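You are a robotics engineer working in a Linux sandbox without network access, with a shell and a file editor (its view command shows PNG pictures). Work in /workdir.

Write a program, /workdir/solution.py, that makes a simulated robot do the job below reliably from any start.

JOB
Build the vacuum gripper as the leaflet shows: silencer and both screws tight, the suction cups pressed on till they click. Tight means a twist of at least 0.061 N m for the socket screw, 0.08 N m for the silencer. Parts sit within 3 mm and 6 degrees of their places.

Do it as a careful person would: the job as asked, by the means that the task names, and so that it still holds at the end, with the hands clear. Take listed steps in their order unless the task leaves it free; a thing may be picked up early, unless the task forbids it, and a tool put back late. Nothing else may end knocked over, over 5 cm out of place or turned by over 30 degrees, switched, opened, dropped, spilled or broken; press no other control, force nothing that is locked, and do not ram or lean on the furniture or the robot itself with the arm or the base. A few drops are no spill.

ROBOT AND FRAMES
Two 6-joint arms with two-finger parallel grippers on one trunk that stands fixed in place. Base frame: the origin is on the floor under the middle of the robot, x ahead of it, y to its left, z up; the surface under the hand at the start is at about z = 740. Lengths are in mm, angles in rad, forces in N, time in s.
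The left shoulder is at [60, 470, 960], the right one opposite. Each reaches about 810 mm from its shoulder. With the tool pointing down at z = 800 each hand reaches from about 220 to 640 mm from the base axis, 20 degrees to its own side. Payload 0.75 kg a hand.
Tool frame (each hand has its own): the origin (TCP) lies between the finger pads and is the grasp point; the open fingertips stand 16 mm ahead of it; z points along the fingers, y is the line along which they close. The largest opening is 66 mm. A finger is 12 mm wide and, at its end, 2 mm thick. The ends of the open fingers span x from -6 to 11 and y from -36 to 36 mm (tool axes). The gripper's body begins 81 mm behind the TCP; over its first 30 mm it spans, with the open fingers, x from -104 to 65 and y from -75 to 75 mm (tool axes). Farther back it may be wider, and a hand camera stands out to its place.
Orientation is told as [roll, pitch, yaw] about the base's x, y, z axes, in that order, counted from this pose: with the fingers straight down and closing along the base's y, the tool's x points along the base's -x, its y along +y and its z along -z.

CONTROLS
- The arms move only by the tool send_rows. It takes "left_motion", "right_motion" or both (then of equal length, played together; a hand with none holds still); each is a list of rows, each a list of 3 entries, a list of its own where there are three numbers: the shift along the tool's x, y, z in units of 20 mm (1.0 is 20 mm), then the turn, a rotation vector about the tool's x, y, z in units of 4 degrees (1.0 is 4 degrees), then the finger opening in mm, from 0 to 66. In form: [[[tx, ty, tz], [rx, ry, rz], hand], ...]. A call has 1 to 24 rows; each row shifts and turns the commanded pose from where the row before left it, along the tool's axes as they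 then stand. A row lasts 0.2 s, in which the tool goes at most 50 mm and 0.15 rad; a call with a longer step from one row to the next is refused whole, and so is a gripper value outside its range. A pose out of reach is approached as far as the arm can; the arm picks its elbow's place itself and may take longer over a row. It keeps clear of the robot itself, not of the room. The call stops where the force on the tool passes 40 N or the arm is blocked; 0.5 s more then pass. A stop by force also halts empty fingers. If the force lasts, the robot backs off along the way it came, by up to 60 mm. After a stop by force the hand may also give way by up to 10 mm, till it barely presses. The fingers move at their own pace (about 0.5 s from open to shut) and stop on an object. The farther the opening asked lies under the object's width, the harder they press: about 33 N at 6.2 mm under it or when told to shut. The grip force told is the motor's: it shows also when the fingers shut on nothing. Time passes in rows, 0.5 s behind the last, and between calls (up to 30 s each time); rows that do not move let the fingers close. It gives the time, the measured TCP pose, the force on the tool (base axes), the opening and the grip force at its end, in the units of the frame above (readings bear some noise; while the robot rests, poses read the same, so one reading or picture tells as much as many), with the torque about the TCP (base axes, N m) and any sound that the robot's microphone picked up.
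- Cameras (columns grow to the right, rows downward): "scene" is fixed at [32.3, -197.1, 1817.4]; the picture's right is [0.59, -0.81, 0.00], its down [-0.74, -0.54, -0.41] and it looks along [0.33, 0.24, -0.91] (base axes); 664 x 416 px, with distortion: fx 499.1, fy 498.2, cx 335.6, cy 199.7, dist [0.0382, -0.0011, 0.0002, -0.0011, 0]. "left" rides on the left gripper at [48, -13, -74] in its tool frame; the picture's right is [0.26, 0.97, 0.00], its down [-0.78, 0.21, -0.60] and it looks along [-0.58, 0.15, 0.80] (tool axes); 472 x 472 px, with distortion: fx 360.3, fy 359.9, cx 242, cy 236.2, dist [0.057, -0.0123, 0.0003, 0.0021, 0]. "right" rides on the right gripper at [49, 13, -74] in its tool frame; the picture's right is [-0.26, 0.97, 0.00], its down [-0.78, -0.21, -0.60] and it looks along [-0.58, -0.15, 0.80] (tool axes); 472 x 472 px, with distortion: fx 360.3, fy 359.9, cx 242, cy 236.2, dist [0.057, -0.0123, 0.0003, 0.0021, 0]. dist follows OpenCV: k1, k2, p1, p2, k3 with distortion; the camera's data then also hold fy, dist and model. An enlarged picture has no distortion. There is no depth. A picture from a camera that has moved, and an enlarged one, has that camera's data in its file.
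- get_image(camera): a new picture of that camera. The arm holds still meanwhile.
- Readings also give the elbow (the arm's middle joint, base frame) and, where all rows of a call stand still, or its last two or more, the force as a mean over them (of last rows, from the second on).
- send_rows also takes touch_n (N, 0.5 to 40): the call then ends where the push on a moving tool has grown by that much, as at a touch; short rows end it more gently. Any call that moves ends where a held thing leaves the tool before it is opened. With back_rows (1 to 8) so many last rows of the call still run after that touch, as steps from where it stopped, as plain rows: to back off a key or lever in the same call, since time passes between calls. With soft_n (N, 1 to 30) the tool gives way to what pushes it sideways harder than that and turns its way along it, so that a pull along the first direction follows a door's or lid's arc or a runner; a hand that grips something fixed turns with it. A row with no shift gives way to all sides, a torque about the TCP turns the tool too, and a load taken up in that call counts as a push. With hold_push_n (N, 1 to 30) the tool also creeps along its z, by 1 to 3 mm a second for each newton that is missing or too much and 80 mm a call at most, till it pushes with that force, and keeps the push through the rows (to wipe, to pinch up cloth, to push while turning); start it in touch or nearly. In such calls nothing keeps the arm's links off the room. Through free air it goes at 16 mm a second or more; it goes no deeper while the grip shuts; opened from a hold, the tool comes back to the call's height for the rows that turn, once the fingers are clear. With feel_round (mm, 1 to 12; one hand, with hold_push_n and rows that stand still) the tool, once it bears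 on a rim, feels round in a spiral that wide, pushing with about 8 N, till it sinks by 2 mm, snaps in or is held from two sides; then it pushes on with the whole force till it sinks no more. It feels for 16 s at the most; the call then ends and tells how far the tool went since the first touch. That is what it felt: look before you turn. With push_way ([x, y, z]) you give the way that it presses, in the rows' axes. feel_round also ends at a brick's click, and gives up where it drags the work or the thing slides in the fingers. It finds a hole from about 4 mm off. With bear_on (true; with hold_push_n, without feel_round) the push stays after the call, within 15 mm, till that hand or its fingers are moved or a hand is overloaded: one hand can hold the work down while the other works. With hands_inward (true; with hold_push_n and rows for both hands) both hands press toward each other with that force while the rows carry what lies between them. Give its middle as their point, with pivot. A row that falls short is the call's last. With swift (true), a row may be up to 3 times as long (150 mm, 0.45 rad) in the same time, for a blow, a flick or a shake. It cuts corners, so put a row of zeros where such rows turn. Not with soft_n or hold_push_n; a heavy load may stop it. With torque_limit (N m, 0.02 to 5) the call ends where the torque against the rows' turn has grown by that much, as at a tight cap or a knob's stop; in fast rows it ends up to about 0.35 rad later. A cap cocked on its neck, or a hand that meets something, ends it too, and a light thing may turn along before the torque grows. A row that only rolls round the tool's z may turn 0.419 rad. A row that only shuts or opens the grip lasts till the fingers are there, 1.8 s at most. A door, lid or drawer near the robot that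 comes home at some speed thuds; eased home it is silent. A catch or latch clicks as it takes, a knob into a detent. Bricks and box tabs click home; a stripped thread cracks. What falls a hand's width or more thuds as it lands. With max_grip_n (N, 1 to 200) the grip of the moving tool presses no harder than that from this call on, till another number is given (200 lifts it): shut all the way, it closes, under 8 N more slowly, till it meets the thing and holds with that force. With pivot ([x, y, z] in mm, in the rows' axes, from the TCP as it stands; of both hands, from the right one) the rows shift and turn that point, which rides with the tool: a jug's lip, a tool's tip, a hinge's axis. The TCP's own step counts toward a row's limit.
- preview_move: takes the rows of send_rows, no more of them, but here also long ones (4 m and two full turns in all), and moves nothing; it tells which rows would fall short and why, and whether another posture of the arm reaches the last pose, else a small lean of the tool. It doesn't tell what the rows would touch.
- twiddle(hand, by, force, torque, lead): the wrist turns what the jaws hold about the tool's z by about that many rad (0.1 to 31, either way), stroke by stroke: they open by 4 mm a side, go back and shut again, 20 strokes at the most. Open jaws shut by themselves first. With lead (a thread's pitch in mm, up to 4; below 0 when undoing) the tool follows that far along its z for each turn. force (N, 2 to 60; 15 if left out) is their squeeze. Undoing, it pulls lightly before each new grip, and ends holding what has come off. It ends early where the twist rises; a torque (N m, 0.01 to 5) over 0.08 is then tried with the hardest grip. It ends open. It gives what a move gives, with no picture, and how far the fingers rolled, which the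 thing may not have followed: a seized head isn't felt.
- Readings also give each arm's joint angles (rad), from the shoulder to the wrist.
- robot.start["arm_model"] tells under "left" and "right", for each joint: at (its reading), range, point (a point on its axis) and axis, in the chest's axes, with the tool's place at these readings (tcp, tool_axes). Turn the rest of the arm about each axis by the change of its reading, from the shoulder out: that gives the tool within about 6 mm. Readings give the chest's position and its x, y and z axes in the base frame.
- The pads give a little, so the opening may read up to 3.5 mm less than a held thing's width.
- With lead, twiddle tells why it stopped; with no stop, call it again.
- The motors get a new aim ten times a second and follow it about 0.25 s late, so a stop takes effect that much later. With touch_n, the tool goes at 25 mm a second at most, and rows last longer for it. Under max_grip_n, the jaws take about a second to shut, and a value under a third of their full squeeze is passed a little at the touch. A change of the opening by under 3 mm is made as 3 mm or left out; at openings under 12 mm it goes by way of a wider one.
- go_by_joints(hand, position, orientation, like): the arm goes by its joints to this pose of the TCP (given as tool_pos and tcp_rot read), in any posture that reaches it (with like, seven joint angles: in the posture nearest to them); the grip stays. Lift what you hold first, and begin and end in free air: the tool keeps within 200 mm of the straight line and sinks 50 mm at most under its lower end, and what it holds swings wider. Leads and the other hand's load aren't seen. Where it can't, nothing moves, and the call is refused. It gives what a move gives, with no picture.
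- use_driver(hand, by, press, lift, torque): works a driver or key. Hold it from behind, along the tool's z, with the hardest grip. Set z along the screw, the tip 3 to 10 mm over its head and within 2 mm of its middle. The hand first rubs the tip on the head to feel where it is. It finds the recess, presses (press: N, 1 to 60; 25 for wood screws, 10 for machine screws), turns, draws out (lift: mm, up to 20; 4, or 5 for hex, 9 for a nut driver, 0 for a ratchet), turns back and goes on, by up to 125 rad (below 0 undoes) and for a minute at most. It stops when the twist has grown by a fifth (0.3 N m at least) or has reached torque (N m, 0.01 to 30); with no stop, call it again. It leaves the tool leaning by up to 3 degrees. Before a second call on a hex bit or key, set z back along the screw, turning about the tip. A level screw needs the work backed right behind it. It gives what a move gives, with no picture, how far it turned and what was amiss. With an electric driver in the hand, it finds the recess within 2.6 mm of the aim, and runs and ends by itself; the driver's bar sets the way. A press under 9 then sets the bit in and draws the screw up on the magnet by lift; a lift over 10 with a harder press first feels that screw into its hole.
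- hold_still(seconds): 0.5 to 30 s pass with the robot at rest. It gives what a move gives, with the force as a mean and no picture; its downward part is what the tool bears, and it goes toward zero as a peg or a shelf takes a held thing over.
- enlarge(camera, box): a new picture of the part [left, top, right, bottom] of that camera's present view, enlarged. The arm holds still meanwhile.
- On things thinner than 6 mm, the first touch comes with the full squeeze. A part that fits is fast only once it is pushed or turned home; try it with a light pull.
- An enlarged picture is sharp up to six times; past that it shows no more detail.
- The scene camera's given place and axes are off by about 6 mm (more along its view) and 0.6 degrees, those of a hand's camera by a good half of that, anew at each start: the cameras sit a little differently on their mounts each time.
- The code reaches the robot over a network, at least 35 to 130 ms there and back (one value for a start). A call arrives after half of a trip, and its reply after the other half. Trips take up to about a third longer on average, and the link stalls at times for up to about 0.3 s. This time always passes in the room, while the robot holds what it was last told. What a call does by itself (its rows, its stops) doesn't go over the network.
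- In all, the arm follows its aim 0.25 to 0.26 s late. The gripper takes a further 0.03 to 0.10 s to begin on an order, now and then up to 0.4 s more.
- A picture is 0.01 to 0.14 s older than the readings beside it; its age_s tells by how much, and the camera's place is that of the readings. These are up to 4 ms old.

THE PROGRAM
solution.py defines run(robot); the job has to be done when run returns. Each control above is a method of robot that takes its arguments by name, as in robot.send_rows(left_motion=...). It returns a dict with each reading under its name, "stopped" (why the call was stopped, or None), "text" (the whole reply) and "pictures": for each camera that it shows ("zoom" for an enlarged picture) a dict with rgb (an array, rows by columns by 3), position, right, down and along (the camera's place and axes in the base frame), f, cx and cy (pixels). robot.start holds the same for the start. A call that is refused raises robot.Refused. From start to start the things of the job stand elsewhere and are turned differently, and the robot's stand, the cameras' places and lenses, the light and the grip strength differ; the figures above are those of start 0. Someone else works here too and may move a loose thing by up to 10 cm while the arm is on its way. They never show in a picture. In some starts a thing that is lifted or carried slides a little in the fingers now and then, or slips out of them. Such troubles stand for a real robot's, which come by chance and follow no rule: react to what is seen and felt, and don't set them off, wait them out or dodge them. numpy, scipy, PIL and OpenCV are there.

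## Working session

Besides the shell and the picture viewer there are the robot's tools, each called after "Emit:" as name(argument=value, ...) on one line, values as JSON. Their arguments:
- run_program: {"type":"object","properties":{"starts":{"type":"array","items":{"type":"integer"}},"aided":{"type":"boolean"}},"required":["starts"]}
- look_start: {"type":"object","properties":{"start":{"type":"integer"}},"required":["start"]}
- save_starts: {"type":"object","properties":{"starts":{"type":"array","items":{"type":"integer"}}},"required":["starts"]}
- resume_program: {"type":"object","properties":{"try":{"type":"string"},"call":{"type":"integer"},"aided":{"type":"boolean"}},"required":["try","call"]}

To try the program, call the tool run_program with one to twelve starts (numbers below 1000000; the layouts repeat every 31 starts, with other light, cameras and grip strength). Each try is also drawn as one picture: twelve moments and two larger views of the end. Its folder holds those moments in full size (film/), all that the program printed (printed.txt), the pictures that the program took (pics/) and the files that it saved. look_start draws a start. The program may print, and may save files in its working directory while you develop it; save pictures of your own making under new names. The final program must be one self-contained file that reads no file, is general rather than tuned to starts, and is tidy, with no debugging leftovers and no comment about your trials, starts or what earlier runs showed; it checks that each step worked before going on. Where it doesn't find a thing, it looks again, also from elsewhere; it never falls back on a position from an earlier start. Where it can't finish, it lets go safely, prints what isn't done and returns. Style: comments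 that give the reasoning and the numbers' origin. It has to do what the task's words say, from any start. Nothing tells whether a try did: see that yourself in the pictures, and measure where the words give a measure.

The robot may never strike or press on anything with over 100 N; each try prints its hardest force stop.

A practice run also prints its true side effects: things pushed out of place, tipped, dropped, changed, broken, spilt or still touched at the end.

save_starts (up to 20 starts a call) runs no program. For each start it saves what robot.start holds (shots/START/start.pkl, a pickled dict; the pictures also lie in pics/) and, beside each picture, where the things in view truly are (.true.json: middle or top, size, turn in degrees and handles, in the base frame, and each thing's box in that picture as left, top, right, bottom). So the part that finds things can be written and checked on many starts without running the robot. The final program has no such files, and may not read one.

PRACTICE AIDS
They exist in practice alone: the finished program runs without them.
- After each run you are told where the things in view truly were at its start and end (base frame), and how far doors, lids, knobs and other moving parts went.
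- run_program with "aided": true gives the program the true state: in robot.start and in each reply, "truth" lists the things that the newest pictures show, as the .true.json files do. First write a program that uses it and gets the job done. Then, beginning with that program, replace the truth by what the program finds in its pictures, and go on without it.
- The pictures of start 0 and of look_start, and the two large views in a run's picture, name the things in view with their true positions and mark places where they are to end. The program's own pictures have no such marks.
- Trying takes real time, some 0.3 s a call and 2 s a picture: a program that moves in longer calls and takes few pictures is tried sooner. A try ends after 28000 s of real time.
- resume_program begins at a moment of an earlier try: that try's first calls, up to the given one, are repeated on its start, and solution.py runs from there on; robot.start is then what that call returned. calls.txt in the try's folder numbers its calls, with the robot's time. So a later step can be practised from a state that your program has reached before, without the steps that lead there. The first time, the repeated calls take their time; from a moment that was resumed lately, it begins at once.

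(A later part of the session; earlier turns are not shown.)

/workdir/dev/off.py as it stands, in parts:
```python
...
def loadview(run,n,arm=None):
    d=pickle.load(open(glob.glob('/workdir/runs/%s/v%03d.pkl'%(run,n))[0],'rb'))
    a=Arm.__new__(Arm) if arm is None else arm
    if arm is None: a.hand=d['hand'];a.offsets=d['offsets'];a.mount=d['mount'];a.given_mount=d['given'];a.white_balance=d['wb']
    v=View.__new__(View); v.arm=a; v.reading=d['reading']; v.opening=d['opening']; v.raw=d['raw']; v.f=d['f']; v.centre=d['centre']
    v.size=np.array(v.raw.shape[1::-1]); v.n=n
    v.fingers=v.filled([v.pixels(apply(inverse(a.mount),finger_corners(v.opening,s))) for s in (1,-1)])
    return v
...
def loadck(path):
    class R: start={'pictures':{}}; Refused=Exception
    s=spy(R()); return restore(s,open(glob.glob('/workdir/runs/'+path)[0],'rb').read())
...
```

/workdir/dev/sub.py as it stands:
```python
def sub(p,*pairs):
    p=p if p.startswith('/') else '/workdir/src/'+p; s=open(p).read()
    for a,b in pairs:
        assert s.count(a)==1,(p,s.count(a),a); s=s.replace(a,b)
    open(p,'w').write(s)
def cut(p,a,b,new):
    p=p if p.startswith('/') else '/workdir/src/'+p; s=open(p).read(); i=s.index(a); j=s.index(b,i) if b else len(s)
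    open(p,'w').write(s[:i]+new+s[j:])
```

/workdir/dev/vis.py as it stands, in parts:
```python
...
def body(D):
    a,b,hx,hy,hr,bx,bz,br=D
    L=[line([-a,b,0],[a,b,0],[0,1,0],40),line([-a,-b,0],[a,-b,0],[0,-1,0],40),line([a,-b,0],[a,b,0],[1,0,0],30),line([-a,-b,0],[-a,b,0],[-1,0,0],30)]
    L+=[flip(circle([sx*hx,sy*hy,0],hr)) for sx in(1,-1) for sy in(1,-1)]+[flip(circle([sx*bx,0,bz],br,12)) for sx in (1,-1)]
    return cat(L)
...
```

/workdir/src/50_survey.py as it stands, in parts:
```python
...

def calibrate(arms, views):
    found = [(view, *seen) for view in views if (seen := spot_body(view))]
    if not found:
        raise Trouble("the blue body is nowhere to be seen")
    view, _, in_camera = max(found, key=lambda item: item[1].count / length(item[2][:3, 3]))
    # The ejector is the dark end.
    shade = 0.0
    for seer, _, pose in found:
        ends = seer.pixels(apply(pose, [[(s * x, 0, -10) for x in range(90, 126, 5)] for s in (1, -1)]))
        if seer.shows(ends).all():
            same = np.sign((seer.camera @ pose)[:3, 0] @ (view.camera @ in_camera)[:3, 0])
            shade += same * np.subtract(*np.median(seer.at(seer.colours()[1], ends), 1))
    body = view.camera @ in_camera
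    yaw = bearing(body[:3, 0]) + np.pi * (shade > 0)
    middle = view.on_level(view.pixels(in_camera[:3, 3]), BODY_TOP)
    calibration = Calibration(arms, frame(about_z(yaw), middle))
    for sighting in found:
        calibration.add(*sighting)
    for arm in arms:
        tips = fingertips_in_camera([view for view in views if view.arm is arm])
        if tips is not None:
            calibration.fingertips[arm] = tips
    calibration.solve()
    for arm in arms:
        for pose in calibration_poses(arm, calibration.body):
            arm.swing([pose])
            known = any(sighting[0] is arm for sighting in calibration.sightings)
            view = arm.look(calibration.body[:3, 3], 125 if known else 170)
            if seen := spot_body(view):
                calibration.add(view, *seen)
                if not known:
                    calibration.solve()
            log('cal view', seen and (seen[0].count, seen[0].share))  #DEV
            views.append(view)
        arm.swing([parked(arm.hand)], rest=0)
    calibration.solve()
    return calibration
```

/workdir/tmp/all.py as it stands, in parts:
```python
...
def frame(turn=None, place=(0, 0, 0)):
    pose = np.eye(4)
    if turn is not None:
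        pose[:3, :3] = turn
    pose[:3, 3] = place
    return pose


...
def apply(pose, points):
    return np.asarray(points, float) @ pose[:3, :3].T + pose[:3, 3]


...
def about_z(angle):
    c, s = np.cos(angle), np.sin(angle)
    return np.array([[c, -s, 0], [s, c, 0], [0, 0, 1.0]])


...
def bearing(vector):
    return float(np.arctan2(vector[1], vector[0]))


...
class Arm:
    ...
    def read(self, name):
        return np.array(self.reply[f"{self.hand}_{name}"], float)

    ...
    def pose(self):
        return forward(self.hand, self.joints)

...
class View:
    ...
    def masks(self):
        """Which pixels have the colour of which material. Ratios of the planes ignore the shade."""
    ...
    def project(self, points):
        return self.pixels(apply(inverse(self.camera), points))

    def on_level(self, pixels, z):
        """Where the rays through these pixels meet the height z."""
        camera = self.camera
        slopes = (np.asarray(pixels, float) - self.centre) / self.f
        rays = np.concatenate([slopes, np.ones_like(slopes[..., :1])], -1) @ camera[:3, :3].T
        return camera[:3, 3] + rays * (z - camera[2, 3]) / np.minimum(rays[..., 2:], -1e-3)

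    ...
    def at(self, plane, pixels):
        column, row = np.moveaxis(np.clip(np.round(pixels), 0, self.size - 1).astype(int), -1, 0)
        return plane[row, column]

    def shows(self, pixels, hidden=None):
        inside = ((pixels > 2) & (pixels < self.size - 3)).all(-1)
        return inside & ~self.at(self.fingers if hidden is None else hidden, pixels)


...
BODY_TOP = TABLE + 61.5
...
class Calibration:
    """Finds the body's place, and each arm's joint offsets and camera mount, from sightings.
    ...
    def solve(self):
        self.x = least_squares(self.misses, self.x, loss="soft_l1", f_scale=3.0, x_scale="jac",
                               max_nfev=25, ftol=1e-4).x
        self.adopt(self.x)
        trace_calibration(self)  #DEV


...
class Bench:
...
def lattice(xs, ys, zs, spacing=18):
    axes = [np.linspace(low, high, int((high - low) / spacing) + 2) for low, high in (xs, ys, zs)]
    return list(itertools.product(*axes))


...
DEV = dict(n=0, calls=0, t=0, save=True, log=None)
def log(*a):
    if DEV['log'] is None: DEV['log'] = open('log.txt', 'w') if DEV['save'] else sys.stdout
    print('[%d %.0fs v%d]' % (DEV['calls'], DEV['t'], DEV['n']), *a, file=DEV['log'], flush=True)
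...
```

```bash
cd /workdir && cat src/70_handle.py src/80_job.py
```

```text
# ---------------------------------------------------------------------------------------------
# Fetching a part
# ---------------------------------------------------------------------------------------------


class Moved(Trouble):
    """Things are no longer where they were seen."""


def climb(hand, pose, height):
    """Poses straight up from this one, drawn in toward the shoulder only where the reach ends."""
    poses, limit = [pose], max(stretch(hand, pose), 575)
    while pose[2, 3] < height - 1:
        pose = raised(pose, min(height - pose[2, 3], 40))
        while stretch(hand, pose) > limit + 4:
            wrist = apply(pose, -HAND * UP)
            pose = shifted(pose, 2 * unit((shoulder(hand) - wrist) * (1, 1, 0)))
        poses.append(pose)
    return poses


def travel(arm, bench, target, rest=1):
    """Go up, over and down to a pose in the open, at the lowest height that leaves room."""
    points = hand_points(round(max(arm.grip, arm.opening)))
    if arm.held:
        points = np.r_[points, apply(arm.held.pose, np.concatenate(arm.held.kind.hulls())[::5])]

    def risk(height):
        up, down = climb(arm.hand, arm.pose, height), climb(arm.hand, target, height)[::-1]
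        ends = [backward(arm.hand, pose) for pose in (up[-1], down[0])]
        room = min(gaps(arm, forward(arm.hand, q), points, bench.things).min() for q in np.linspace(*ends, 25))
        return max(35 - room, 0) + height / 100, [up, down[:1], down]

    _, legs = min(map(risk, (TABLE, 880, 930, 990, HIGH)), key=lambda route: route[0])
    arm.swing(*[leg for leg in legs if len(leg) > 1 or leg is legs[1]], rest=rest)


def park(arm, bench):
    if length(arm.pose[:3, 3] - parked(arm.hand)[:3, 3]) > 30:
        travel(arm, bench, parked(arm.hand), rest=0)


def sight(part, view, buried=-1.0):
    """The pose of a resting part as a close picture has it, or None if it is not about there."""
    kind = part.kind
    seen = inverse(view.camera) @ part.pose
    seen = best_shift(view, kind.plane(view), view.fingers, edges_above(kind.outline(seen), buried),
                      seen, 7, 20)
    found = Thing(kind, view.camera @ seen)
    fit = fit_resting(found, [view], (5, 3, 2, 1, 0.6) if kind is KEEPER else (2, 1.2, 0.6), (3, 3, 3), buried)
    score = 1 if kind is SCREW else likeness(found, [view])
    if kind is not KEEPER:
        # A small part's size tells its distance poorly; its height is known better than that.
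        ray, doubt = unit(found.middle - view.camera[:3, 3]), np.array([4, 4, 1.2])
        slide = (part.middle - found.middle) @ (ray / doubt**2) / length(ray / doubt) ** 2
        found.pose = shifted(found.pose, slide * ray)
    log('sight', found.middle - part.middle, fit.x, fit.count, '%.2f %.2f' % (fit.share, score), true_of(kind, found.middle))  #DEV
    if fit.share > 0.4 and score > 0.5 and length(found.middle - part.middle) < 9:
        return found.pose
    return None


def close_look(arm, part):
    return arm.look() if part.kind is KEEPER else arm.look(part.middle, 32)


def pick(bench, move):
    arm, part = move.arm, move.part
    hold = inverse(move.pick) @ part.pose
    park(arm.other, bench)
    arm.grip = move.grasp.opening
    travel(arm, bench, backed(move.pick))
    close = close_look(arm, part)
    if bench.take_stock([arm.look()]):
        raise Moved("something has been moved")
    in_hole = part.kind is SCREW and part.pose[2, 2] > 0.9
    pose = sight(part, close, 29 if in_hole else -1)
    if pose is None:
        bench.others.remove(part)
        raise Moved(f"the {part.kind.name} is not where it was seen")
    part.pose, move.pick = pose, pose @ inverse(hold)
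    arm.settle(backed(move.pick), 2.0, 3.0)
    arm.line(move.pick, pace=14)
    arm.settle(move.pick, 0.7, 0.8, tries=4)
    log('at grasp', apply(inverse(arm.pose), move.pick[:3, 3]))  #DEV
    if length((arm.pose - move.pick)[:3, 3]) > 3.5:
        raise Trouble(f"the hand did not get to the {part.kind.name}")
    arm.set_grip(0)
    log('width', arm.opening, arm.read('gripper_force'), apply(inverse(arm.pose), move.pick[:3, 3]))  #DEV
    if not move.grasp.is_firm(arm):
        raise Trouble(f"the fingers missed the {part.kind.name}")
    # The fingers have centred the part between them and squared it with their faces.
    miss = inverse(arm.pose) @ move.pick
    arm.held = Thing(part.kind, frame(about_y(miss[0, 2]), miss[:3, 3] * (1, 0, 1)) @ hold)
    bench.picked_up(part)
    arm.line(raised(arm.pose, STAND_OFF), pace=12)


def check_hold(arm, view):
    """Correct the held part's pose: it can slide between the pads and swivel about their normal."""
    kind, pad = arm.held.kind, np.array([PAD_X, 0, TIP - 6])
    start, tool = shifted(arm.held.pose, -pad), view.tool
    fit, pose = fit_part(kind, [view], lambda x: tool @ frame(turn_by(x[3:]), pad + x[:3]) @ start,
                         (0.7, 0.3, 0.7, 0.005, 0.02, 0.005), (4, 2.5, 1.5, 0.8))
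    trace_hold(arm, fit, pose)  #DEV
    if fit.share > 0.5:
        arm.held.pose = inverse(tool) @ pose


def seeming_shift(bench, view):
    """How far off its place the body seems from this posture; aiming there cancels the arm's error."""
    top, held = next((part for part in bench.fitted if part.kind is KEEPER), bench.body), view.arm.held
    covers = [part for part in bench.fitted if part is not top]
    covers += [Thing(held.kind, view.tool @ held.pose)] if held else []
    fit, _ = fit_part(top.kind, [view], lambda x: shifted(top.pose, x), (1, 1, 0.5), (4, 2, 1), covers)
    log('body', fit.x, fit.count, '%.2f' % fit.share)  #DEV
    return fit.x * (fit.count > 25 and fit.share > 0.55)


def holding_at(arm, goal, near):
    """The tool pose, close to near, that has the held part at goal."""
    held = near @ arm.held.pose
    if arm.held.kind is KEEPER:
        turn = goal[:3, :3] @ about_z(np.pi * (goal[:3, 0] @ held[:3, 0] < 0))
    else:
        turn = turn_onto(held[:3, 2], goal[:3, 2]) @ held[:3, :3]
    return frame(turn, goal[:3, 3]) @ inverse(arm.held.pose)


def bring_over(bench, move, height):
    """Carry the held part to that height above its goal, and see how it sits in the fingers now."""
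    arm, kind = move.arm, move.part.kind
    travel(arm, bench, raised(holding_at(arm, move.goal.pose, move.put), height))
    if not move.grasp.is_firm(arm):
        raise Trouble(f"the {kind.name} has slipped out of the fingers")
    wide = arm.look()
    check_hold(arm, wide if kind is KEEPER else arm.look(apply(arm.pose, arm.held.middle), 30))
    return wide


def let_go(move):
    arm = move.arm
    arm.press(arm.pose, 0, rows=2, rest=0)
    arm.held = None
    arm.set_grip(move.grasp.opening)
    arm.line(backed(arm.pose), pace=14)


def set_down(bench, move):
    """Lower the held part until something bears it, and let go of it."""
    bring_over(bench, move, 25)
    arm = move.arm
    tool = holding_at(arm, move.goal.pose, arm.pose)
    sink(arm, hover(arm, tool), 6, [2])
    place = (arm.pose @ arm.held.pose)[:2, 3]
    let_go(move)
    return Thing(move.part.kind, frame(move.goal.pose[:3, :3], (*place, move.goal.pose[2, 3])))


# ---------------------------------------------------------------------------------------------
# Fitting a part
# ---------------------------------------------------------------------------------------------


class Seating:
    """How a kind of part goes on the body.

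    mouths are where its foot first meets the seats, in the body's axes. It is let go at one depth
    below that and then lies at another; forces are the pushes to try in turn where it sticks.
    """

    def __init__(self, mouths, release, lies, forces):
        self.mouths, self.release, self.lies, self.forces = np.array(mouths), release, lies, forces


SEATINGS = {
    SILENCER: Seating([PORT], 3.5, 3.5, [3, 6]),
    STEM: Seating(STEM_HOLES, 16, 16, [3, 8, 14]),
    KEEPER: Seating([36 * UP], 33, 33, [3, 8]),  # over the stems' tips, down on the bosses
    SCREW: Seating(SCREW_HOLES + 8 * UP, 22, 28, [2, 5]),
    CUP: Seating(STEM_HOLES + 36 * UP, 8, 8, [3, 10, 17, 23, 28]),
}
# Where else to try when a part meets the rim: two rings about the aim.
SEARCH = [np.zeros(3)] + [radius * about_z(2 * np.pi * i / count)[:, 0]
                          for radius, count in ((1.3, 5), (2.6, 9)) for i in range(0, 2 * count, 2)]


def hover(arm, tool):
    """Come to rest just above a pose; return the pose at its height straight below the tool."""
    arm.line(raised(tool, 3.5), pace=10)
    arm.settle(raised(tool, 3.5))
    trace_hover(arm, tool)  #DEV
    return raised(arm.pose, tool[2, 3] - arm.pose[2, 3])


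def sink(arm, mouth, depth, forces):
    """Lower the tool from a pose in small steps, pushing harder where it sticks; return how far."""
    sunk, clicks = -3.0, arm.held.kind is CUP and len(forces) > 1
    arm.sounds = ""
    for force in forces:
        while True:
            before, step = sunk, 2.5 if sunk < 4 else 6
            arm.press(raised(mouth, -min(max(sunk, 0) + step, depth + 1)), force, rest=0)
            sunk = mouth[2, 3] - arm.pose[2, 3]
            log('  sink', force, arm.pose[:3, 3] - mouth[:3, 3], arm.read('contact_force'), arm.opening)  #DEV
            is_stuck = sunk < before + 0.8
            if "snap" in arm.sounds if clicks else sunk > depth - (0.12 * depth + 0.5 if is_stuck else 0.5):
                return sunk
            if is_stuck:
                break
    return sunk


def insert(bench, move):
    """Put the held part in its seat and let go of it."""
    arm, kind = move.arm, move.part.kind
    seating = SEATINGS[kind]
    view = bring_over(bench, move, seating.lies + 22)
    goal = shifted(move.goal.pose, seeming_shift(bench, view))
    aim = raised(holding_at(arm, goal, arm.pose), seating.lies)
    for offset in SEARCH:
        sunk = sink(arm, hover(arm, shifted(aim, offset)), seating.release, seating.forces)
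        if "snap" in arm.sounds if kind is CUP else sunk > 0.55 * seating.release:
            break
    else:
        raise Trouble(f"the {kind.name} did not go in")
    let_go(move)
    part = Thing(kind, goal)
    if sight(part, close_look(arm, part), seating.lies if kind in (STEM, SCREW) else -1) is None:
        log('NOT CONFIRMED')  #DEV
    return move.goal


def carry(bench, move, to_seat):
    """Pick a part up and bring it to its goal; if it will not go there, put it back."""
    def deliver(fits):
        in_hole = move.goal.kind is SCREW and move.goal.pose[2, 2] > 0.9
        part = insert(bench, move) if fits or in_hole else set_down(bench, move)
        (bench.fitted.append if fits else bench.put_down)(part)

    arm = move.arm
    pick(bench, move)
    try:
        deliver(to_seat)
    except Trouble:
        if arm.held and move.grasp.is_firm(arm):
            log('PUT BACK')  #DEV
            arm.line(raised(arm.pose, 30), pace=12)
            move.turn_back()
            deliver(False)
        raise


# ---------------------------------------------------------------------------------------------
# Tightening with the fingers, as the leaflet shows no tool
# ---------------------------------------------------------------------------------------------


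class Thread:
    """A threaded part: how far it screws in and by how many turns, its head's width, how high
    above its foot the fingertips go, and the twist in N m that it is to bear."""

    def __init__(self, depth, turns, width, tips, twist):
        self.depth, self.turns, self.width, self.tips, self.twist = depth, turns, width, tips, twist


THREADS = {SILENCER: Thread(3.0, 3, 19, 32, 0.08), SCREW: Thread(4.8, 6, 8.5, 33, 0.061)}


def turning_pose(hand, spot, lean, opening, off_axis, roll):
    """A tool pose that leans away from the shoulder, with its lowest fingertip level with a spot.

    The spot lies off_axis along the tool's x; the tips keep that high while it rolls to either side.
    """
    turn = tool_turn(bearing(spot - shoulder(hand)), lean)
    tool = frame(turn, spot - turn @ (off_axis, 0, TIP))
    corners = [(x, side * opening / 2, TIP) for x in TIP_X for side in (1, -1)]
    return raised(tool, spot[2] - apply(tool @ frame(about_z(roll)), corners)[:, 2].min())


def tighten(arms, bench, part):
    """Turn a part stroke by stroke until the fingers slip on it with more than the asked twist."""
    thread = THREADS[part.kind]
    opening, spot = thread.width + 7, apply(part.pose, UP * (thread.tips - thread.depth))
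    cost, lean, arm = min(((posture_cost(arm.hand, turning_pose(arm.hand, spot, lean, opening, 0, 0), 592)
                            + 40 * lean, lean, arm) for arm in arms for lean in np.arange(0, 0.7, 0.01)),
                          key=lambda way: way[0])
    if np.isinf(cost):
        raise Trouble(f"the {part.kind.name} is out of reach")
    # As a leaning hand rolls, one finger rises and the other falls; their splay takes up only so
    # much. The twist on a slipping head waxes and wanes every eighth of a turn; a stroke spans that.
    half = np.clip(np.arcsin(min(SPLAY / max(np.sin(lean), 1e-3), 1)), 0.45, 1.2)
    park(arm.other, bench)
    arm.grip = opening
    travel(arm, bench, backed(turning_pose(arm.hand, spot, lean, opening, 0, 0), 35))
    spot = spot + seeming_shift(bench, arm.look())
    tool = turning_pose(arm.hand, spot, lean, opening, PAD_X * np.cos(half), half)
    idle = np.mean([arm.roll((opening, 0.08)) for _ in range(6)][1:])  # the wrist's own friction
    log('tighten', arm.hand, 'lean %.2f idle %.3f' % (lean, idle))  #DEV

    def stroke(steps):
        """Take a new grip and turn by these angles; return the twist after each."""
        def back():
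            return opening, turn_vector(arm.pose[:3, :3].T @ tool[:3, :3])[2] - sum(steps) / 2

        miss = apply(arm.pose, UP * TIP) - apply(tool, UP * TIP)
        if length(miss[:2]) > 2.6 or abs(miss[2]) > 0.2 * thread.width or arm.opening < 0.6 * thread.width:
            arm.roll(back())
            start = tool @ frame(about_z(-sum(steps) / 2))
            arm.press(hover(arm, start), 1.5, rest=0)
            arm.press(arm.pose, 0, rows=1, rest=0)
            log('  took', arm.pose[:3, 3] - tool[:3, 3])  #DEV
        try:
            twists = [arm.roll(back(), (0, steps[0]))] + [arm.roll((0, step)) for step in steps[1:]]
        except Stopped:
            return np.zeros(len(steps))
        return (np.array(twists) - idle) * (arm.opening > 0.6 * thread.width)

    turned, firm = 0.0, 0
    while firm < 2:
        if turned > thread.turns + 5:
            raise Trouble(f"the {part.kind.name} does not get tight")
        twists = stroke([2 * half])
        turned += half / np.pi
        if turned > thread.turns:
            # Each reading is off by about 0.02 N m, so two in a row must pass with that to spare.
            twists = stroke([0.1] * 9)
            firm = firm + 1 if (twists[1:] + twists[:-1]).max() / 2 > thread.twist + 0.02 else 0
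        trace_stroke(arm, part, tool, turned, twists)  #DEV
    arm.set_grip(opening)
    arm.line(backed(arm.pose, 35), pace=14)
    part.pose = raised(part.pose, -thread.depth)


# ---------------------------------------------------------------------------------------------
# The job
# ---------------------------------------------------------------------------------------------


class Job:
    def __init__(self, robot):
        self.arms = left, right = [Arm(robot, hand) for hand in SIDE]
        left.other, right.other = right, left
        self.bench = None
        self.tight = []
        self.surveys = 0
        self.unsure = False  # whether things may have moved since the last look around

    def get_bearings(self):
        views = []
        self.arms[1].swing([parked("right")], rest=0)
        for arm in self.arms:
            own = survey(arm)
            arm.swing([parked(arm.hand)], rest=0)
            balance_on_table(arm, own)
            views += own
        self.bench = Bench(calibrate(self.arms, views).body)
        self.bench.map_out(views)
        self.unsure = any(self.bench.missing(kind) for kind in PARTS)

    def look_around(self):
        """Map the bench anew, each time from other places."""
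        self.surveys += 1
        views = []
        for arm in self.arms:
            park(arm, self.bench)
        for arm in self.arms:
            arm.grip = OPEN
            views += survey(arm, aside=0.15 * np.sin(2 * self.surveys))
            for pose in calibration_poses(arm, self.bench.body.pose):
                arm.swing([pose])
                views.append(arm.look())
            arm.swing([parked(arm.hand)], rest=0)
        self.bench.map_out(views)
        self.unsure = False

    def free_seats(self, kind):
        seating = SEATINGS[kind]
        seats = [Thing(kind, self.bench.body.pose @ frame(place=mouth - seating.lies * UP))
                 for mouth in seating.mouths]
        return [seat for seat in seats if not any(part.kind is kind and length(part.middle - seat.middle) < 20
                                                  for part in self.bench.fitted)]

    def step(self):
        """Do the next thing in the leaflet's order; tell whether there was one."""
        bench = self.bench
        for kind in PARTS:
            if seats := self.free_seats(kind):
                if self.unsure or not bench.loose(kind):
                    self.look_around()
                move = next_move(self.arms, bench, seats)
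                carry(bench, move, move.goal in seats)
                return True
            for part in bench.fitted:
                if part.kind is kind and kind in THREADS and part not in self.tight:
                    tighten(self.arms, bench, part)
                    self.tight.append(part)
                    return True
        return False

    def back_off(self):
        """Open a hand that is down among the things, and draw it out."""
        for arm in self.arms:
            if arm.held or arm.pose[2, 3] < 900:
                arm.held = None
                arm.set_grip(max(arm.grip, min(arm.opening + 14, OPEN)))
                arm.line(backed(arm.pose), pace=14)

    def work(self):
        """Take step after step, for as long as one in several gets the job further."""
        in_vain = 0
        while in_vain < 6:
            done = len(self.bench.fitted) + len(self.tight)
            try:
                trace_step(self)  #DEV
                if not self.step():
                    return
            except Moved as trouble:
                log('TROUBLE', trouble)  #DEV
                self.unsure = any(self.bench.missing(kind) for kind in PARTS)
            except Trouble as trouble:
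                log('TROUBLE', trouble)  #DEV
                self.unsure = True
                self.back_off()
            in_vain = 0 if len(self.bench.fitted) + len(self.tight) > done else in_vain + 1


def run(robot):
    job = Job(robot)
    job.get_bearings()
    job.work()
    for arm in job.arms:
        park(arm, job.bench)
```

```bash
cd /workdir && cat dev/hooks.py dev/x_full.py dev/off.py dev/fake.py dev/build.py dev/l.sh dev/sv.py dev/sub.py
```

```text
import pickle, time, base64, sys, io
np.set_printoptions(precision=2, suppress=True, linewidth=170)
DEV = dict(n=0, calls=0, t=0, save=True, log=None)
def log(*a):
    if DEV['log'] is None: DEV['log'] = open('log.txt', 'w') if DEV['save'] else sys.stdout
    print('[%d %.0fs v%d]' % (DEV['calls'], DEV['t'], DEV['n']), *a, file=DEV['log'], flush=True)
def trace_view(v):
    DEV['n'] += 1; v.n = DEV['n']
    if DEV['save']:
        pickle.dump(dict(raw=v.raw, f=v.f, centre=v.centre, reading=v.reading, opening=v.opening, hand=v.arm.hand, offsets=v.arm.offsets, mount=v.arm.mount, given=v.arm.given_mount, wb=v.arm.white_balance, truth=DEV['spy'].truth, held=v.arm.held and (v.arm.held.kind.name, v.arm.held.pose)), open('v%03d.pkl' % v.n, 'wb'))
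def trace_fit(fit, sights, outline):
    for view, plane, hidden, pose in sights(fit.x):
        im = getattr(view, 'im', None)
        if im is None:
            im = view.im = view.raw[:, :, ::-1].copy()
        px, _ = outline_in(view, outline(pose), pose); ok = view.shows(px, hidden)
        for p, o in zip(px, ok):
            if o: cv2.circle(im, (int(p[0]*8), int(p[1]*8)), 6, (255, 0, 255), -1, cv2.LINE_AA, 3)
        cv2.imwrite(('' if DEV['save'] else '/workdir/tmp/') + 'o%03d.jpg' % view.n, im, [1, 95])
def trace_send(a):
    if DEV['save']:
        with open('sends.pkl', 'ab') as f: pickle.dump((DEV['calls'], a.hand, backward(a.hand, a.aim), a.reading, a.way, a.read('contact_force'), a.read('ft_torque'), a.opening), f)
def trace_calibration(c):
    m = c.misses(c.x)[24:]
    log('calib body', c.body[:2, 3], 'yaw %.2f' % np.degrees(c.x[2]), 'n', len(c.sightings), 'rms %.2f' % np.sqrt((m**2).mean()), 'tips', m[6*len(c.sightings):])
    for a in c.arms: log('   ', a.hand, np.degrees(a.offsets), a.mount[:3, 3] - a.given_mount[:3, 3])
class Spy:
    def __init__(s, robot): s.robot = robot; s.start = robot.start; s.Refused = robot.Refused; s.truth = robot.start.get('truth'); s.verbose = False
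    def __getattr__(s, name):
        f = getattr(s.robot, name)
        def g(**kw):
            DEV['calls'] += 1
            if DEV['t'] and DEV['t'] - DEV.setdefault('t0', DEV['t']) > DEV.get('cap', 1400): raise RuntimeError('time cap')
            r = f(**kw); DEV['t'] = r.get('time', DEV['t'])
            if r.get('truth'):
                s.truth = r['truth']; DEV['T'] = DEV.get('T', []) + [t for t in s.truth if not any(u['centre'] == t['centre'] for u in DEV.get('T', []))]
            if 'time' in r:
                h = kw.get('hand') or ('left' if 'left_motion' in kw else 'right')
                extra = {k: v for k, v in r.items() if not k.startswith(('left_', 'right_', 'chest')) and k not in ('text', 'time', 'truth', 'pictures') and 'joints allow' not in k and v}
                opts = {k: v for k, v in kw.items() if 'motion' not in k}
                if s.verbose or extra or name != 'send_rows':
                    log('  >', name[:7], h[0], len(kw.get(h + '_motion', [])), opts or '', r[h + '_tool_pos'], 'F', r[h + '_contact_force'], 'Tz', r[h + '_ft_torque'][2], 'w', r[h + '_grip_width'], r[h + '_gripper_force'], extra or '')
            return r
        return g
    def true(s, name, near=None):
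        L = [t for t in s.truth or [] if t['name'] == name]
        if near is not None: L.sort(key=lambda t: length(np.array(t['centre'])[:2] - near[:2]))
        return L
class _P(pickle.Pickler):
    def persistent_id(s, o): return 'robot' if isinstance(o, Spy) else o.name if isinstance(o, Kind) else None
    def reducer_override(s, o):
        if isinstance(o, type) and globals().get(o.__name__) is o and o.__module__ == __name__: return getattr, (DEV['spy'], 'cls_' + o.__name__)
        return NotImplemented
def checkpoint(obj, name):
    b = io.BytesIO(); _P(b).dump((obj, DEV['calls'], DEV['n'], {h: {k: v for k, v in p.items()} for h, p in DEV['spy'].start['pictures'].items() if h != 'scene'}))
    import zlib; open('ck_%s_%d.pkl' % (name, DEV['calls']), 'wb').write(zlib.compress(b.getvalue())); log('checkpoint', name)
def spy(robot):
    s = DEV['spy'] = Spy(robot)
    for k, v in list(globals().items()):
        if isinstance(v, type): s.__dict__['cls_' + k] = v
    s.start = dict(s.start)
    s.start['pictures'] = {h: dict(p, rgb=np.zeros_like(p['rgb']) if h != 'scene' else p['rgb']) for h, p in s.start['pictures'].items()}
    return s
def restore(s, data=None):
    import zlib
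    u = pickle.Unpickler(io.BytesIO(zlib.decompress(data or base64.b64decode(STATE)))); u.persistent_load = lambda n: s if n == 'robot' else next(k for k in list(globals().values()) + BOARDS if isinstance(k, Kind) and k.name == n)
    obj, DEV['calls'], DEV['n'], s.start['pictures'] = u.load()
    return obj
def trace_move(m, cost, seats):
    h = m.arm.hand; tl = lambda T: '%.0f/%.0f' % (np.degrees(np.arccos(-T[2, 2])), stretch(h, T))
    log('MOVE', m.part.kind.name, h, m.part.middle.round(), '->', m.goal.middle.round(), '' if m.goal in seats else 'RELAY', 'w', m.grasp.width, 'cost %.1f' % cost, 'pick', tl(m.pick), backward(h, m.pick)[3:].round(1), 'put', tl(m.put), backward(h, m.put)[3:].round(1))
TN = {'stem': 'brass stem', 'screw': 'socket screw'}
def true_of(kind, near):
    L = DEV['spy'].true(TN.get(kind.name, kind.name), near)
    return L and '%s t%s y%s' % (np.array(L[0]['centre']), L[0]['tilt'], L[0]['yaw'])
def trace_hold(arm, fit, pose):
    m = Thing(arm.held.kind, pose).middle
    log('hold', fit.x * (1, 1, 1, 57, 57, 57), fit.count, '%.2f' % fit.share, m, 't%.1f' % np.degrees(np.arccos(pose[2, 2])), true_of(arm.held.kind, m))
def trace_hover(arm, mouth):
    spot = arm.held.pose[:3, 3] if arm.held else UP * TIP
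    log('hover', apply(arm.pose, spot) - apply(mouth, spot))
def trace_stroke(arm, part, tool, turned, twists):
    see = DEV['spy'].truth and (len(twists) > 1 or turned < .8)
    if see: arm.look(apply(arm.pose, (3, 0, 14)), 15)
    log('  stroke %.1f' % turned, twists, 'w', arm.opening, arm.pose[:3, 3] - tool[:3, 3], true_of(part.kind, part.middle) if see else '')
def trace_step(job):
    if not DEV.get('first'): DEV['first'] = 1; pickle.dump((DEV.get('T'), list(range(1, DEV['n'] + 1))), open('truth.pkl', 'wb'))
    checkpoint(job, 'j')
_run = run
def run(robot):
    robot = spy(robot)
    try:
        if 'STATE' in globals():
            job = restore(robot); DEV['first'] = 1
            for a in job.arms: a.reply = robot.robot.start
            job.work()
        else: _run(robot)
    except Exception:
        import traceback; log(traceback.format_exc()); print('CRASH')
    log('END')
# offline helpers: exec the sources with hooks, load saved views
import sys,glob,os,types
_src=''.join(open(f).read() for f in sorted(glob.glob('/workdir/src/*.py')))+open('/workdir/dev/hooks.py').read()
open('/workdir/tmp/all.py','w').write(_src)
exec(compile(_src,'/workdir/tmp/all.py','exec'))
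DEV['save']=False
def loadview(run,n,arm=None):
    d=pickle.load(open(glob.glob('/workdir/runs/%s/v%03d.pkl'%(run,n))[0],'rb'))
    a=Arm.__new__(Arm) if arm is None else arm
    if arm is None: a.hand=d['hand'];a.offsets=d['offsets'];a.mount=d['mount'];a.given_mount=d['given'];a.white_balance=d['wb']
    v=View.__new__(View); v.arm=a; v.reading=d['reading']; v.opening=d['opening']; v.raw=d['raw']; v.f=d['f']; v.centre=d['centre']
    v.size=np.array(v.raw.shape[1::-1]); v.n=n
    v.fingers=v.filled([v.pixels(apply(inverse(a.mount),finger_corners(v.opening,s))) for s in (1,-1)])
    return v
def show(ims,cols,scale=1,name='m'):
    ims=[(getattr(i,'im',None) if getattr(i,'im',None) is not None else i.raw[:,:,::-1]) if isinstance(i,View) else i for i in ims]
    ims=[cv2.resize(np.ascontiguousarray(i),None,fx=scale,fy=scale,interpolation=cv2.INTER_CUBIC if scale>1 else cv2.INTER_AREA) for i in ims]
    H=max(i.shape[0] for i in ims);W=max(i.shape[1] for i in ims);n=(len(ims)+cols-1)//cols
    m=np.zeros((H*n,W*cols,3),np.uint8)
    for k,i in enumerate(ims): m[k//cols*H:k//cols*H+i.shape[0],k%cols*W:k%cols*W+i.shape[1]]=i if i.ndim==3 else i[...,None]
    cv2.imwrite('/workdir/tmp/%s.png'%name,m)
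def loadck(path):
    class R: start={'pictures':{}}; Refused=Exception
    s=spy(R()); return restore(s,open(glob.glob('/workdir/runs/'+path)[0],'rb').read())
def loadrun(run):
    c=loadck(run+'/ck_cal*'); T,ns=pickle.load(open(glob.glob('/workdir/runs/%s/truth.pkl'%run)[0],'rb'))
    A={a.hand:a for a in c.arms}; V={}
    for f in sorted(glob.glob('/workdir/runs/%s/v*.pkl'%run)):
        n=int(f[-7:-4]); V[n]=loadview(run,n,A[pickle.load(open(f,'rb'))['hand']])
    return c,T,ns,V
# smoke test of the handling code with a kinematic stand-in: fake.py 'run*/ck_j_N.pkl'
exec(open('/workdir/dev/off.py').read())
job=loadck(sys.argv[1]); s=DEV['spy']; pic=pickle.load(open('/workdir/runs/025_start0/v027.pkl','rb'))
class Fake:
    def __init__(f): f.r=dict(job.arms[0].reply); f.r.pop('truth',None); f.r={k:v for k,v in f.r.items() if k.startswith(('left_','right_','time'))}
    def send_rows(f,**kw):
        a=job.arms['right_motion' in kw]; h=a.hand; rows=kw[h+'_motion']; assert 0<len(rows)<=24
        for t,r,g in rows:
            assert length(t)*20<=50 and 0<=g<=66 and np.radians(4*length(r))<=(.419 if length(r[:2])<1e-9 else .15),(t,r,g)
        q=backward(h,a.aim); q=q-a.lead(q,a.way); r=f.r=dict(f.r)
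        r[h+'_joint angles']=np.insert(q,2,0); r[h+'_tool_pos']=forward(h,q)[:3,3]; r[h+'_grip_width']=max(g,DEV.get('w',0)); r[h+'_ft_torque']=[0,0,.15*(g==0)]; r['time']+=.2*len(rows)+.6
        if a.held and a.held.kind is CUP and (a.pose@a.held.pose)[2,3]<832: a.sounds+='snap'
        return r
    def enlarge(f,**kw): return dict(pictures=dict(zoom=dict(rgb=pic['raw'],f=pic['f'],cx=pic['centre'][0],cy=pic['centre'][1])))
s.robot=Fake(); s.robot.r['stopped']=None; job.bench.waiting=[]; job.bench.screws_in_block=set(job.bench.screws_in_block)
_s=sight
def sight(p,*a,**k): _s(p,*a,**k); return p.pose
Bench.take_stock=lambda *a: False
_c=carry
def carry(b,m,*a): DEV['w']=m.grasp.width-1; return _c(b,m,*a)
_t=tighten
def tighten(a,b,p): DEV['w']=THREADS[p.kind].width-1; return _t(a,b,p)
_l=log
def log(*a):
    if a[0] in ('MOVE','TROUBLE','tighten') or len(sys.argv)>2: _l(*a)
trace_fit=trace_step=lambda *a: None
job.work(); print('done',DEV['t'],DEV['calls'])
import sys,glob,re,base64,os
# build.py            -> final (no #DEV lines);  build.py devfile [state.pkl] -> with dev hooks
src=''.join(open(f).read() for f in sorted(glob.glob('/workdir/src/*.py')))
if len(sys.argv)>1:
    src+=open('/workdir/dev/hooks.py').read()
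    if len(sys.argv)>2: src+='\nSTATE=%r\n'%base64.b64encode(open(sys.argv[2],'rb').read())
    src+=open(sys.argv[1]).read()
else:
    src=''.join(l for l in src.splitlines(True) if not l.rstrip().endswith('#DEV')).rstrip()+'\n'
open(os.environ.get('OUT','/workdir/solution.py'),'w').write(src)
compile(src,'solution.py','exec')
#!/bin/bash
# l.sh run from to [exclude-regex] [width]: compact log between two call numbers
awk -v a=$2 -v b=$3 '{n=substr($1,2)+0} n>=a&&n<=b' /workdir/runs/$1/log.txt | grep -v "candidate\|checkpoint\|cal view\|board 0\|block 0\|leaflet 0\|keeper 0${4:+\\|$4}" | sed -E 's/ +/ /g; s/\[ /[/g; s/ \]/]/g; s/^\[([0-9]+) [0-9]+s (v[0-9]+)\]/\1\2/' | cut -c1-${5:-150}
# sv.py run cols scale n n n-m ... : montage of saved views (overlay if there is one, suffix r for raw)
import sys,pickle,cv2,numpy as np,os,glob
run=glob.glob('/workdir/runs/'+sys.argv[1])[0];cols=int(sys.argv[2]);sc=float(sys.argv[3]);ns=[]
for a in sys.argv[4:]:
    raw=a.endswith('r');a=a.rstrip('r')
    ns+=[(n,raw) for n in (range(int(a.split('-')[0]),int(a.split('-')[1])+1) if '-' in a else [int(a)])]
ims=[]
for n,raw in ns:
    o='%s/o%03d.jpg'%(run,n)
    if not os.path.exists('%s/v%03d.pkl'%(run,n)): continue
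    i=cv2.imread(o) if os.path.exists(o) and not raw else np.ascontiguousarray(pickle.load(open('%s/v%03d.pkl'%(run,n),'rb'))['raw'][:,:,::-1])
    i=cv2.resize(i,None,fx=sc,fy=sc,interpolation=cv2.INTER_CUBIC if sc>1 else cv2.INTER_AREA);cv2.putText(i,str(n),(4,14),0,0.45,(0,255,255),1);ims.append(i)
H=max(i.shape[0] for i in ims);W=max(i.shape[1] for i in ims);n=(len(ims)+cols-1)//cols
m=np.zeros((H*n,W*min(cols,len(ims)),3),np.uint8)
for k,i in enumerate(ims): m[k//cols*H:k//cols*H+i.shape[0],k%cols*W:k%cols*W+i.shape[1]]=i
cv2.imwrite('/workdir/tmp/m.png',m)
def sub(p,*pairs):
    p=p if p.startswith('/') else '/workdir/src/'+p; s=open(p).read()
    for a,b in pairs:
        assert s.count(a)==1,(p,s.count(a),a); s=s.replace(a,b)
    open(p,'w').write(s)
def cut(p,a,b,new):
    p=p if p.startswith('/') else '/workdir/src/'+p; s=open(p).read(); i=s.index(a); j=s.index(b,i) if b else len(s)
    open(p,'w').write(s[:i]+new+s[j:])
```

```bash
cd /workdir && python3 dev/sv.py '027_start2' 5 0.6 17-26 && ls runs | tail -20 && df -h /workdir | tail -1
```

```text
023_start30
023_start5
023_start7
024_start0
024_start4
024_start5
025_start0
026_start0
027_start1
027_start11
027_start14
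027_start15
027_start2
027_start21
027_start24
027_start27
027_start4
027_start5
027_start7
027_start8
/dev/vda        252G  5.4G   76G   7% /
```

View /workdir/tmp/m.png

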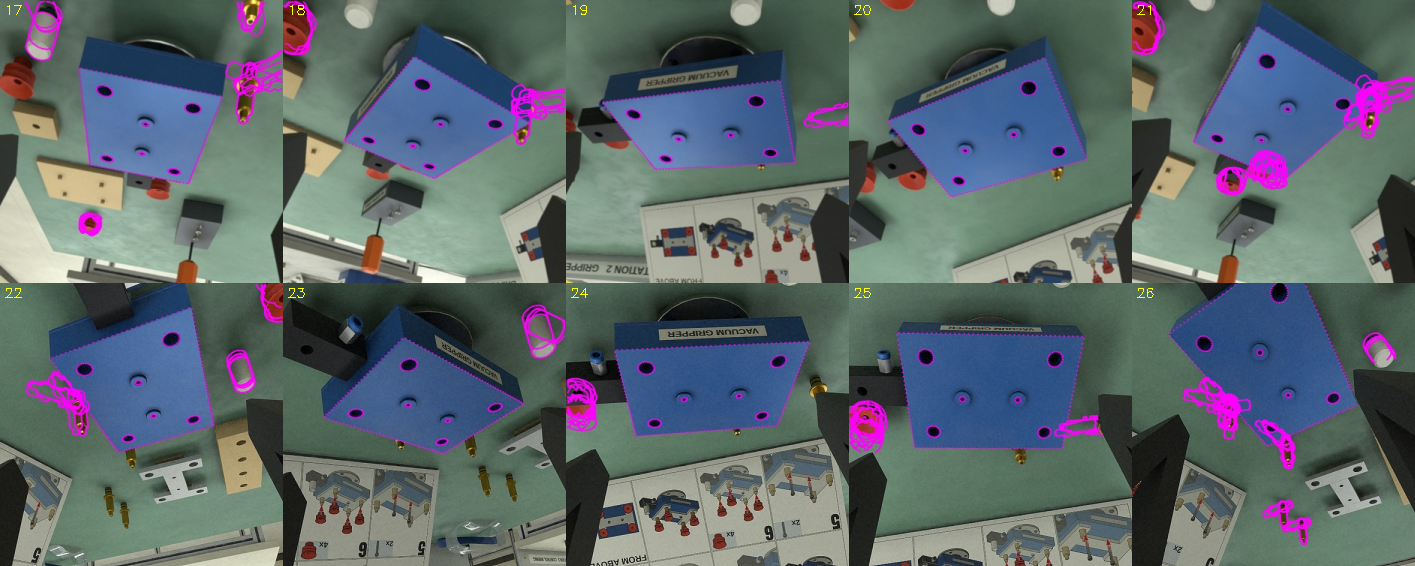

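```bash
cd /workdir && python3 - <<'E'
exec(open('/workdir/dev/sub.py').read())
cut('50_survey.py','    # The ejector is the dark end.','    for sighting in found:','''    yaw = bearing((view.camera @ in_camera)[:3, 0])
    middle = view.on_level(view.pixels(in_camera[:3, 3]), BODY_TOP)
    calibration = Calibration(arms, frame(about_z(yaw), middle))
''')
sub('50_survey.py',('''    calibration.solve()
    return calibration
''','''    calibration.solve()
    return calibration.body


def toward_ejector(body, views):
    """The body's top looks the same after half a turn, but at one end the ejector hides the mat."""
    def mat_in_its_place(pose):
        spots = apply(pose, lattice((85, 125), (-10, 10), (-10, -10), 5))
        return sum(view.at(view.masks["mat"], pixels[view.shows(pixels)]).sum()
                   for view in views for pixels in [view.project(spots)])

    log('mat at ends', [mat_in_its_place(p) for p in (body, body @ frame(about_z(np.pi)))])  #DEV
    return min(body, body @ frame(about_z(np.pi)), key=mat_in_its_place)
'''),('''def calibrate(arms, views):
''','''def calibrate(arms, views):
    """Calibrate both arms on the body, and return its pose. The new pictures join the views."""
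'''))
sub('80_job.py',('Bench(calibrate(self.arms, views).body)','Bench(toward_ejector(calibrate(self.arms, views), views))'))
E
cat >> dev/off.py <<'E'
def firstck(run):
    fs=glob.glob('/workdir/runs/%s/ck_j_*.pkl'%run); return min(fs,key=lambda f:int(f.split('_')[-1][:-4]))[len('/workdir/runs/'):]
def jobviews(run,ck=None,ns=range(1,27)):
    job=loadck(run+'/ck_j_%d.pkl'%ck if ck else firstck(run)); A={a.hand:a for a in job.arms}
    return job,[loadview(run,n,A[pickle.load(open(glob.glob('/workdir/runs/%s/v%03d.pkl'%(run,n))[0],'rb'))['hand']]) for n in ns]
def vinfo(run,n): return pickle.load(open(glob.glob('/workdir/runs/%s/v%03d.pkl'%(run,n))[0],'rb'))
E
cat > tmp/t2.py <<'E'
exec(open('/workdir/dev/off.py').read())
for s in (1,2,4,5,7,8,11,14,15,21,24,27):
    job,V=jobviews('027_start%d'%s)
    b=toward_ejector(job.bench.body.pose,V); print(s,np.degrees(bearing(b[:3,0])))
E
python3 tmp/t2.py
```

```text
[57 0s v26] mat at ends [np.int64(16), np.int64(1230)]
1 -90.11050996137772
[57 0s v26] mat at ends [np.int64(1640), np.int64(0)]
2 -90.31113329903084
[57 0s v26] mat at ends [np.int64(6), np.int64(1808)]
4 -90.161584692832
[57 0s v26] mat at ends [np.int64(16), np.int64(872)]
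5 -90.11676688594187
[57 0s v26] mat at ends [np.int64(696), np.int64(8)]
7 -89.72550151543193
[57 0s v26] mat at ends [np.int64(0), np.int64(1150)]
8 -89.95514822401863
[57 0s v26] mat at ends [np.int64(0), np.int64(1284)]
11 -89.67539522339773
[57 0s v26] mat at ends [np.int64(1488), np.int64(4)]
14 -90.47560297408187
[57 0s v26] mat at ends [np.int64(28), np.int64(1342)]
15 -90.26443634375573
[57 0s v26] mat at ends [np.int64(0), np.int64(1524)]
21 -89.54713816239223
[57 0s v26] mat at ends [np.int64(1140), np.int64(6)]
24 -89.23590584693784
[57 0s v26] mat at ends [np.int64(0), np.int64(1370)]
27 -90.50622868504242
```

```bash
cd /workdir && dev/l.sh 027_start5 407 640 | head -70
```

```text
407v71 body [0.14 0.72 -0.37] 74 1.00
413v71 tighten left lean 0.00 idle 0.038
421v71 hover [0.54 -0.18 3.1]
423v71 took [0.34 0.78 0.41]
425v72 stroke 0.4 [0.06] w 7.2 [-1.76 -0.83 0.33] [445. 174. 804.] t0 y-100.0
427v73 stroke 0.8 [0.04] w 7.2 [-1.75 -0.81 0.32] [445. 174. 803.] t0 y119.0
428v73 stroke 1.1 [-0.06] w 6.8 [-1.95 -0.92 0.53] 
429v73 stroke 1.5 [0.] w 7.2 [-1.76 -0.32 0.42] 
430v73 stroke 1.9 [-0.03] w 7.2 [-1.76 -0.01 0.42] 
431v73 stroke 2.3 [0.04] w 7.2 [-1.75 -0.12 0.32] 
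432v73 stroke 2.7 [-0.06] w 6.8 [-1.75 -0.02 0.32] 
433v73 stroke 3.1 [-0.07] w 7.2 [-1.66 0.38 0.42] 
434v73 stroke 3.4 [-0.04] w 7.2 [-1.86 -0.32 0.52] 
435v73 stroke 3.8 [-0.03] w 7.2 [-1.76 -0.22 0.42] 
436v73 stroke 4.2 [0.02] w 7.2 [-1.76 -0.02 0.42] 
437v73 stroke 4.6 [-0.03] w 7.2 [-1.66 -0.22 0.42] 
438v73 stroke 5.0 [-0.07] w 7.2 [-1.75 -0.42 0.32] 
439v73 stroke 5.3 [-0.02] w 7.2 [-1.66 0.37 0.32] 
440v73 stroke 5.7 [-0.07] w 7.2 [-1.76 -0.22 0.42] 
451v74 stroke 6.1 [0.04 0.04 0.08 0.08 0.03 0.05 0. -0.03 -0.05] w 6.4 [-1.07 -0.53 2.12] [445. 174. 799.] t0 y14.0
455v74 hover [0.33 -0.04 3.94]
457v74 took [-0.08 0.67 0.39]
468v75 stroke 6.5 [0.02 0.08 0.08 0.03 0.04 0.01 -0.02 -0.02 -0.] w 7.2 [-1.18 0.18 0.59] [445. 174. 799.] t0 y11.0
479v76 stroke 6.9 [-0. 0.05 0.02 0.03 0.03 0.02 0.03 0.04 -0.06] w 7.2 [-0.87 -0.5 0.97] [445. 174. 799.] t0 y9.0
490v77 stroke 7.3 [0.01 0.06 0.08 0.06 0.1 0.04 0.03 -0.03 -0.] w 7.2 [-0.78 -0.82 2.38] [445. 174. 799.] t0 y6.0
497v77 hover [-0.29 -0.18 2.5]
499v77 took [-0.36 0.51 0.28]
510v78 stroke 7.6 [-0.01 0.04 0.06 0.03 0.05 0.03 0.04 0. -0.02] w 7.2 [-1.26 0.22 0.68] [445. 174. 799.] t0 y5.0
521v79 stroke 8.0 [-0. 0.01 0.05 0.09 0.04 0.05 0.08 0.05 -0.02] w 7.2 [-1.06 -0.08 1.17] [445. 174. 799.] t0 y3.0
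532v80 stroke 8.4 [0.05 0.01 0.1 0.1 0.08 0.05 0.05 0.01 0.03] w 7.2 [-1.06 -0.67 2.17] [445. 174. 799.] t0 y2.0
538v80 hover [-0.26 0.38 3.11]
540v80 took [0.08 -1.3 2.49]
549v80 hover [-0.02 -0.41 3.81]
551v80 took [-0.57 -0. 0.]
561v81 stroke 8.8 [-0.02 -0.02 0.05 0.05 0.09 0.03 0.08 0.05 0.03] w 7.2 [-1.17 -0.09 0.3] [445. 174. 799.] t0 y0.0
572v82 stroke 9.2 [0.01 -0. 0.02 0.07 0.07 0.01 0.07 0.04 -0.] w 7.2 [-0.96 -0.18 0.28] [445. 174. 799.] t0 y-1.0
583v83 stroke 9.5 [0.03 0.02 0.02 0.05 0.05 0.05 0.05 0.04 0.07] w 7.2 [-1.77 0.91 0.29] [445. 174. 799.] t0 y-2.0
594v84 stroke 9.9 [-0.04 0.04 -0.02 0.03 -0.01 0.05 0.04 0.04 0.04] w 7.2 [-1.67 0.61 0.69] [445. 174. 799.] t0 y-2.0
605v85 stroke 10.3 [0.02 0.03 0.01 0.07 0.08 0.08 0.03 0.01 0.02] w 7.2 [-0.76 -0.67 2.07] [445. 174. 799.] t0 y-4.0
611v85 hover [-0.14 0.48 3.93]
613v85 took [-0.98 0.55 0.22]
624v86 stroke 10.7 [0.01 0. -0.04 0.01 0.02 0.05 0.03 0.06 0.] w 7.2 [-1.18 -0.07 0.74] [445. 174. 799.] t0 y-4.0
635v87 stroke 11.1 [0.02 -0.01 -0.02 0. 0.07 0.02 0.04 0.05 -0.02] w 7.2 [-1.18 -0.27 0.63] [445. 174. 799.] t0 y-4.0
635v87 TROUBLE the screw does not get tight
639v88 body [1.24 0.07 -0.08] 65 1.00
```

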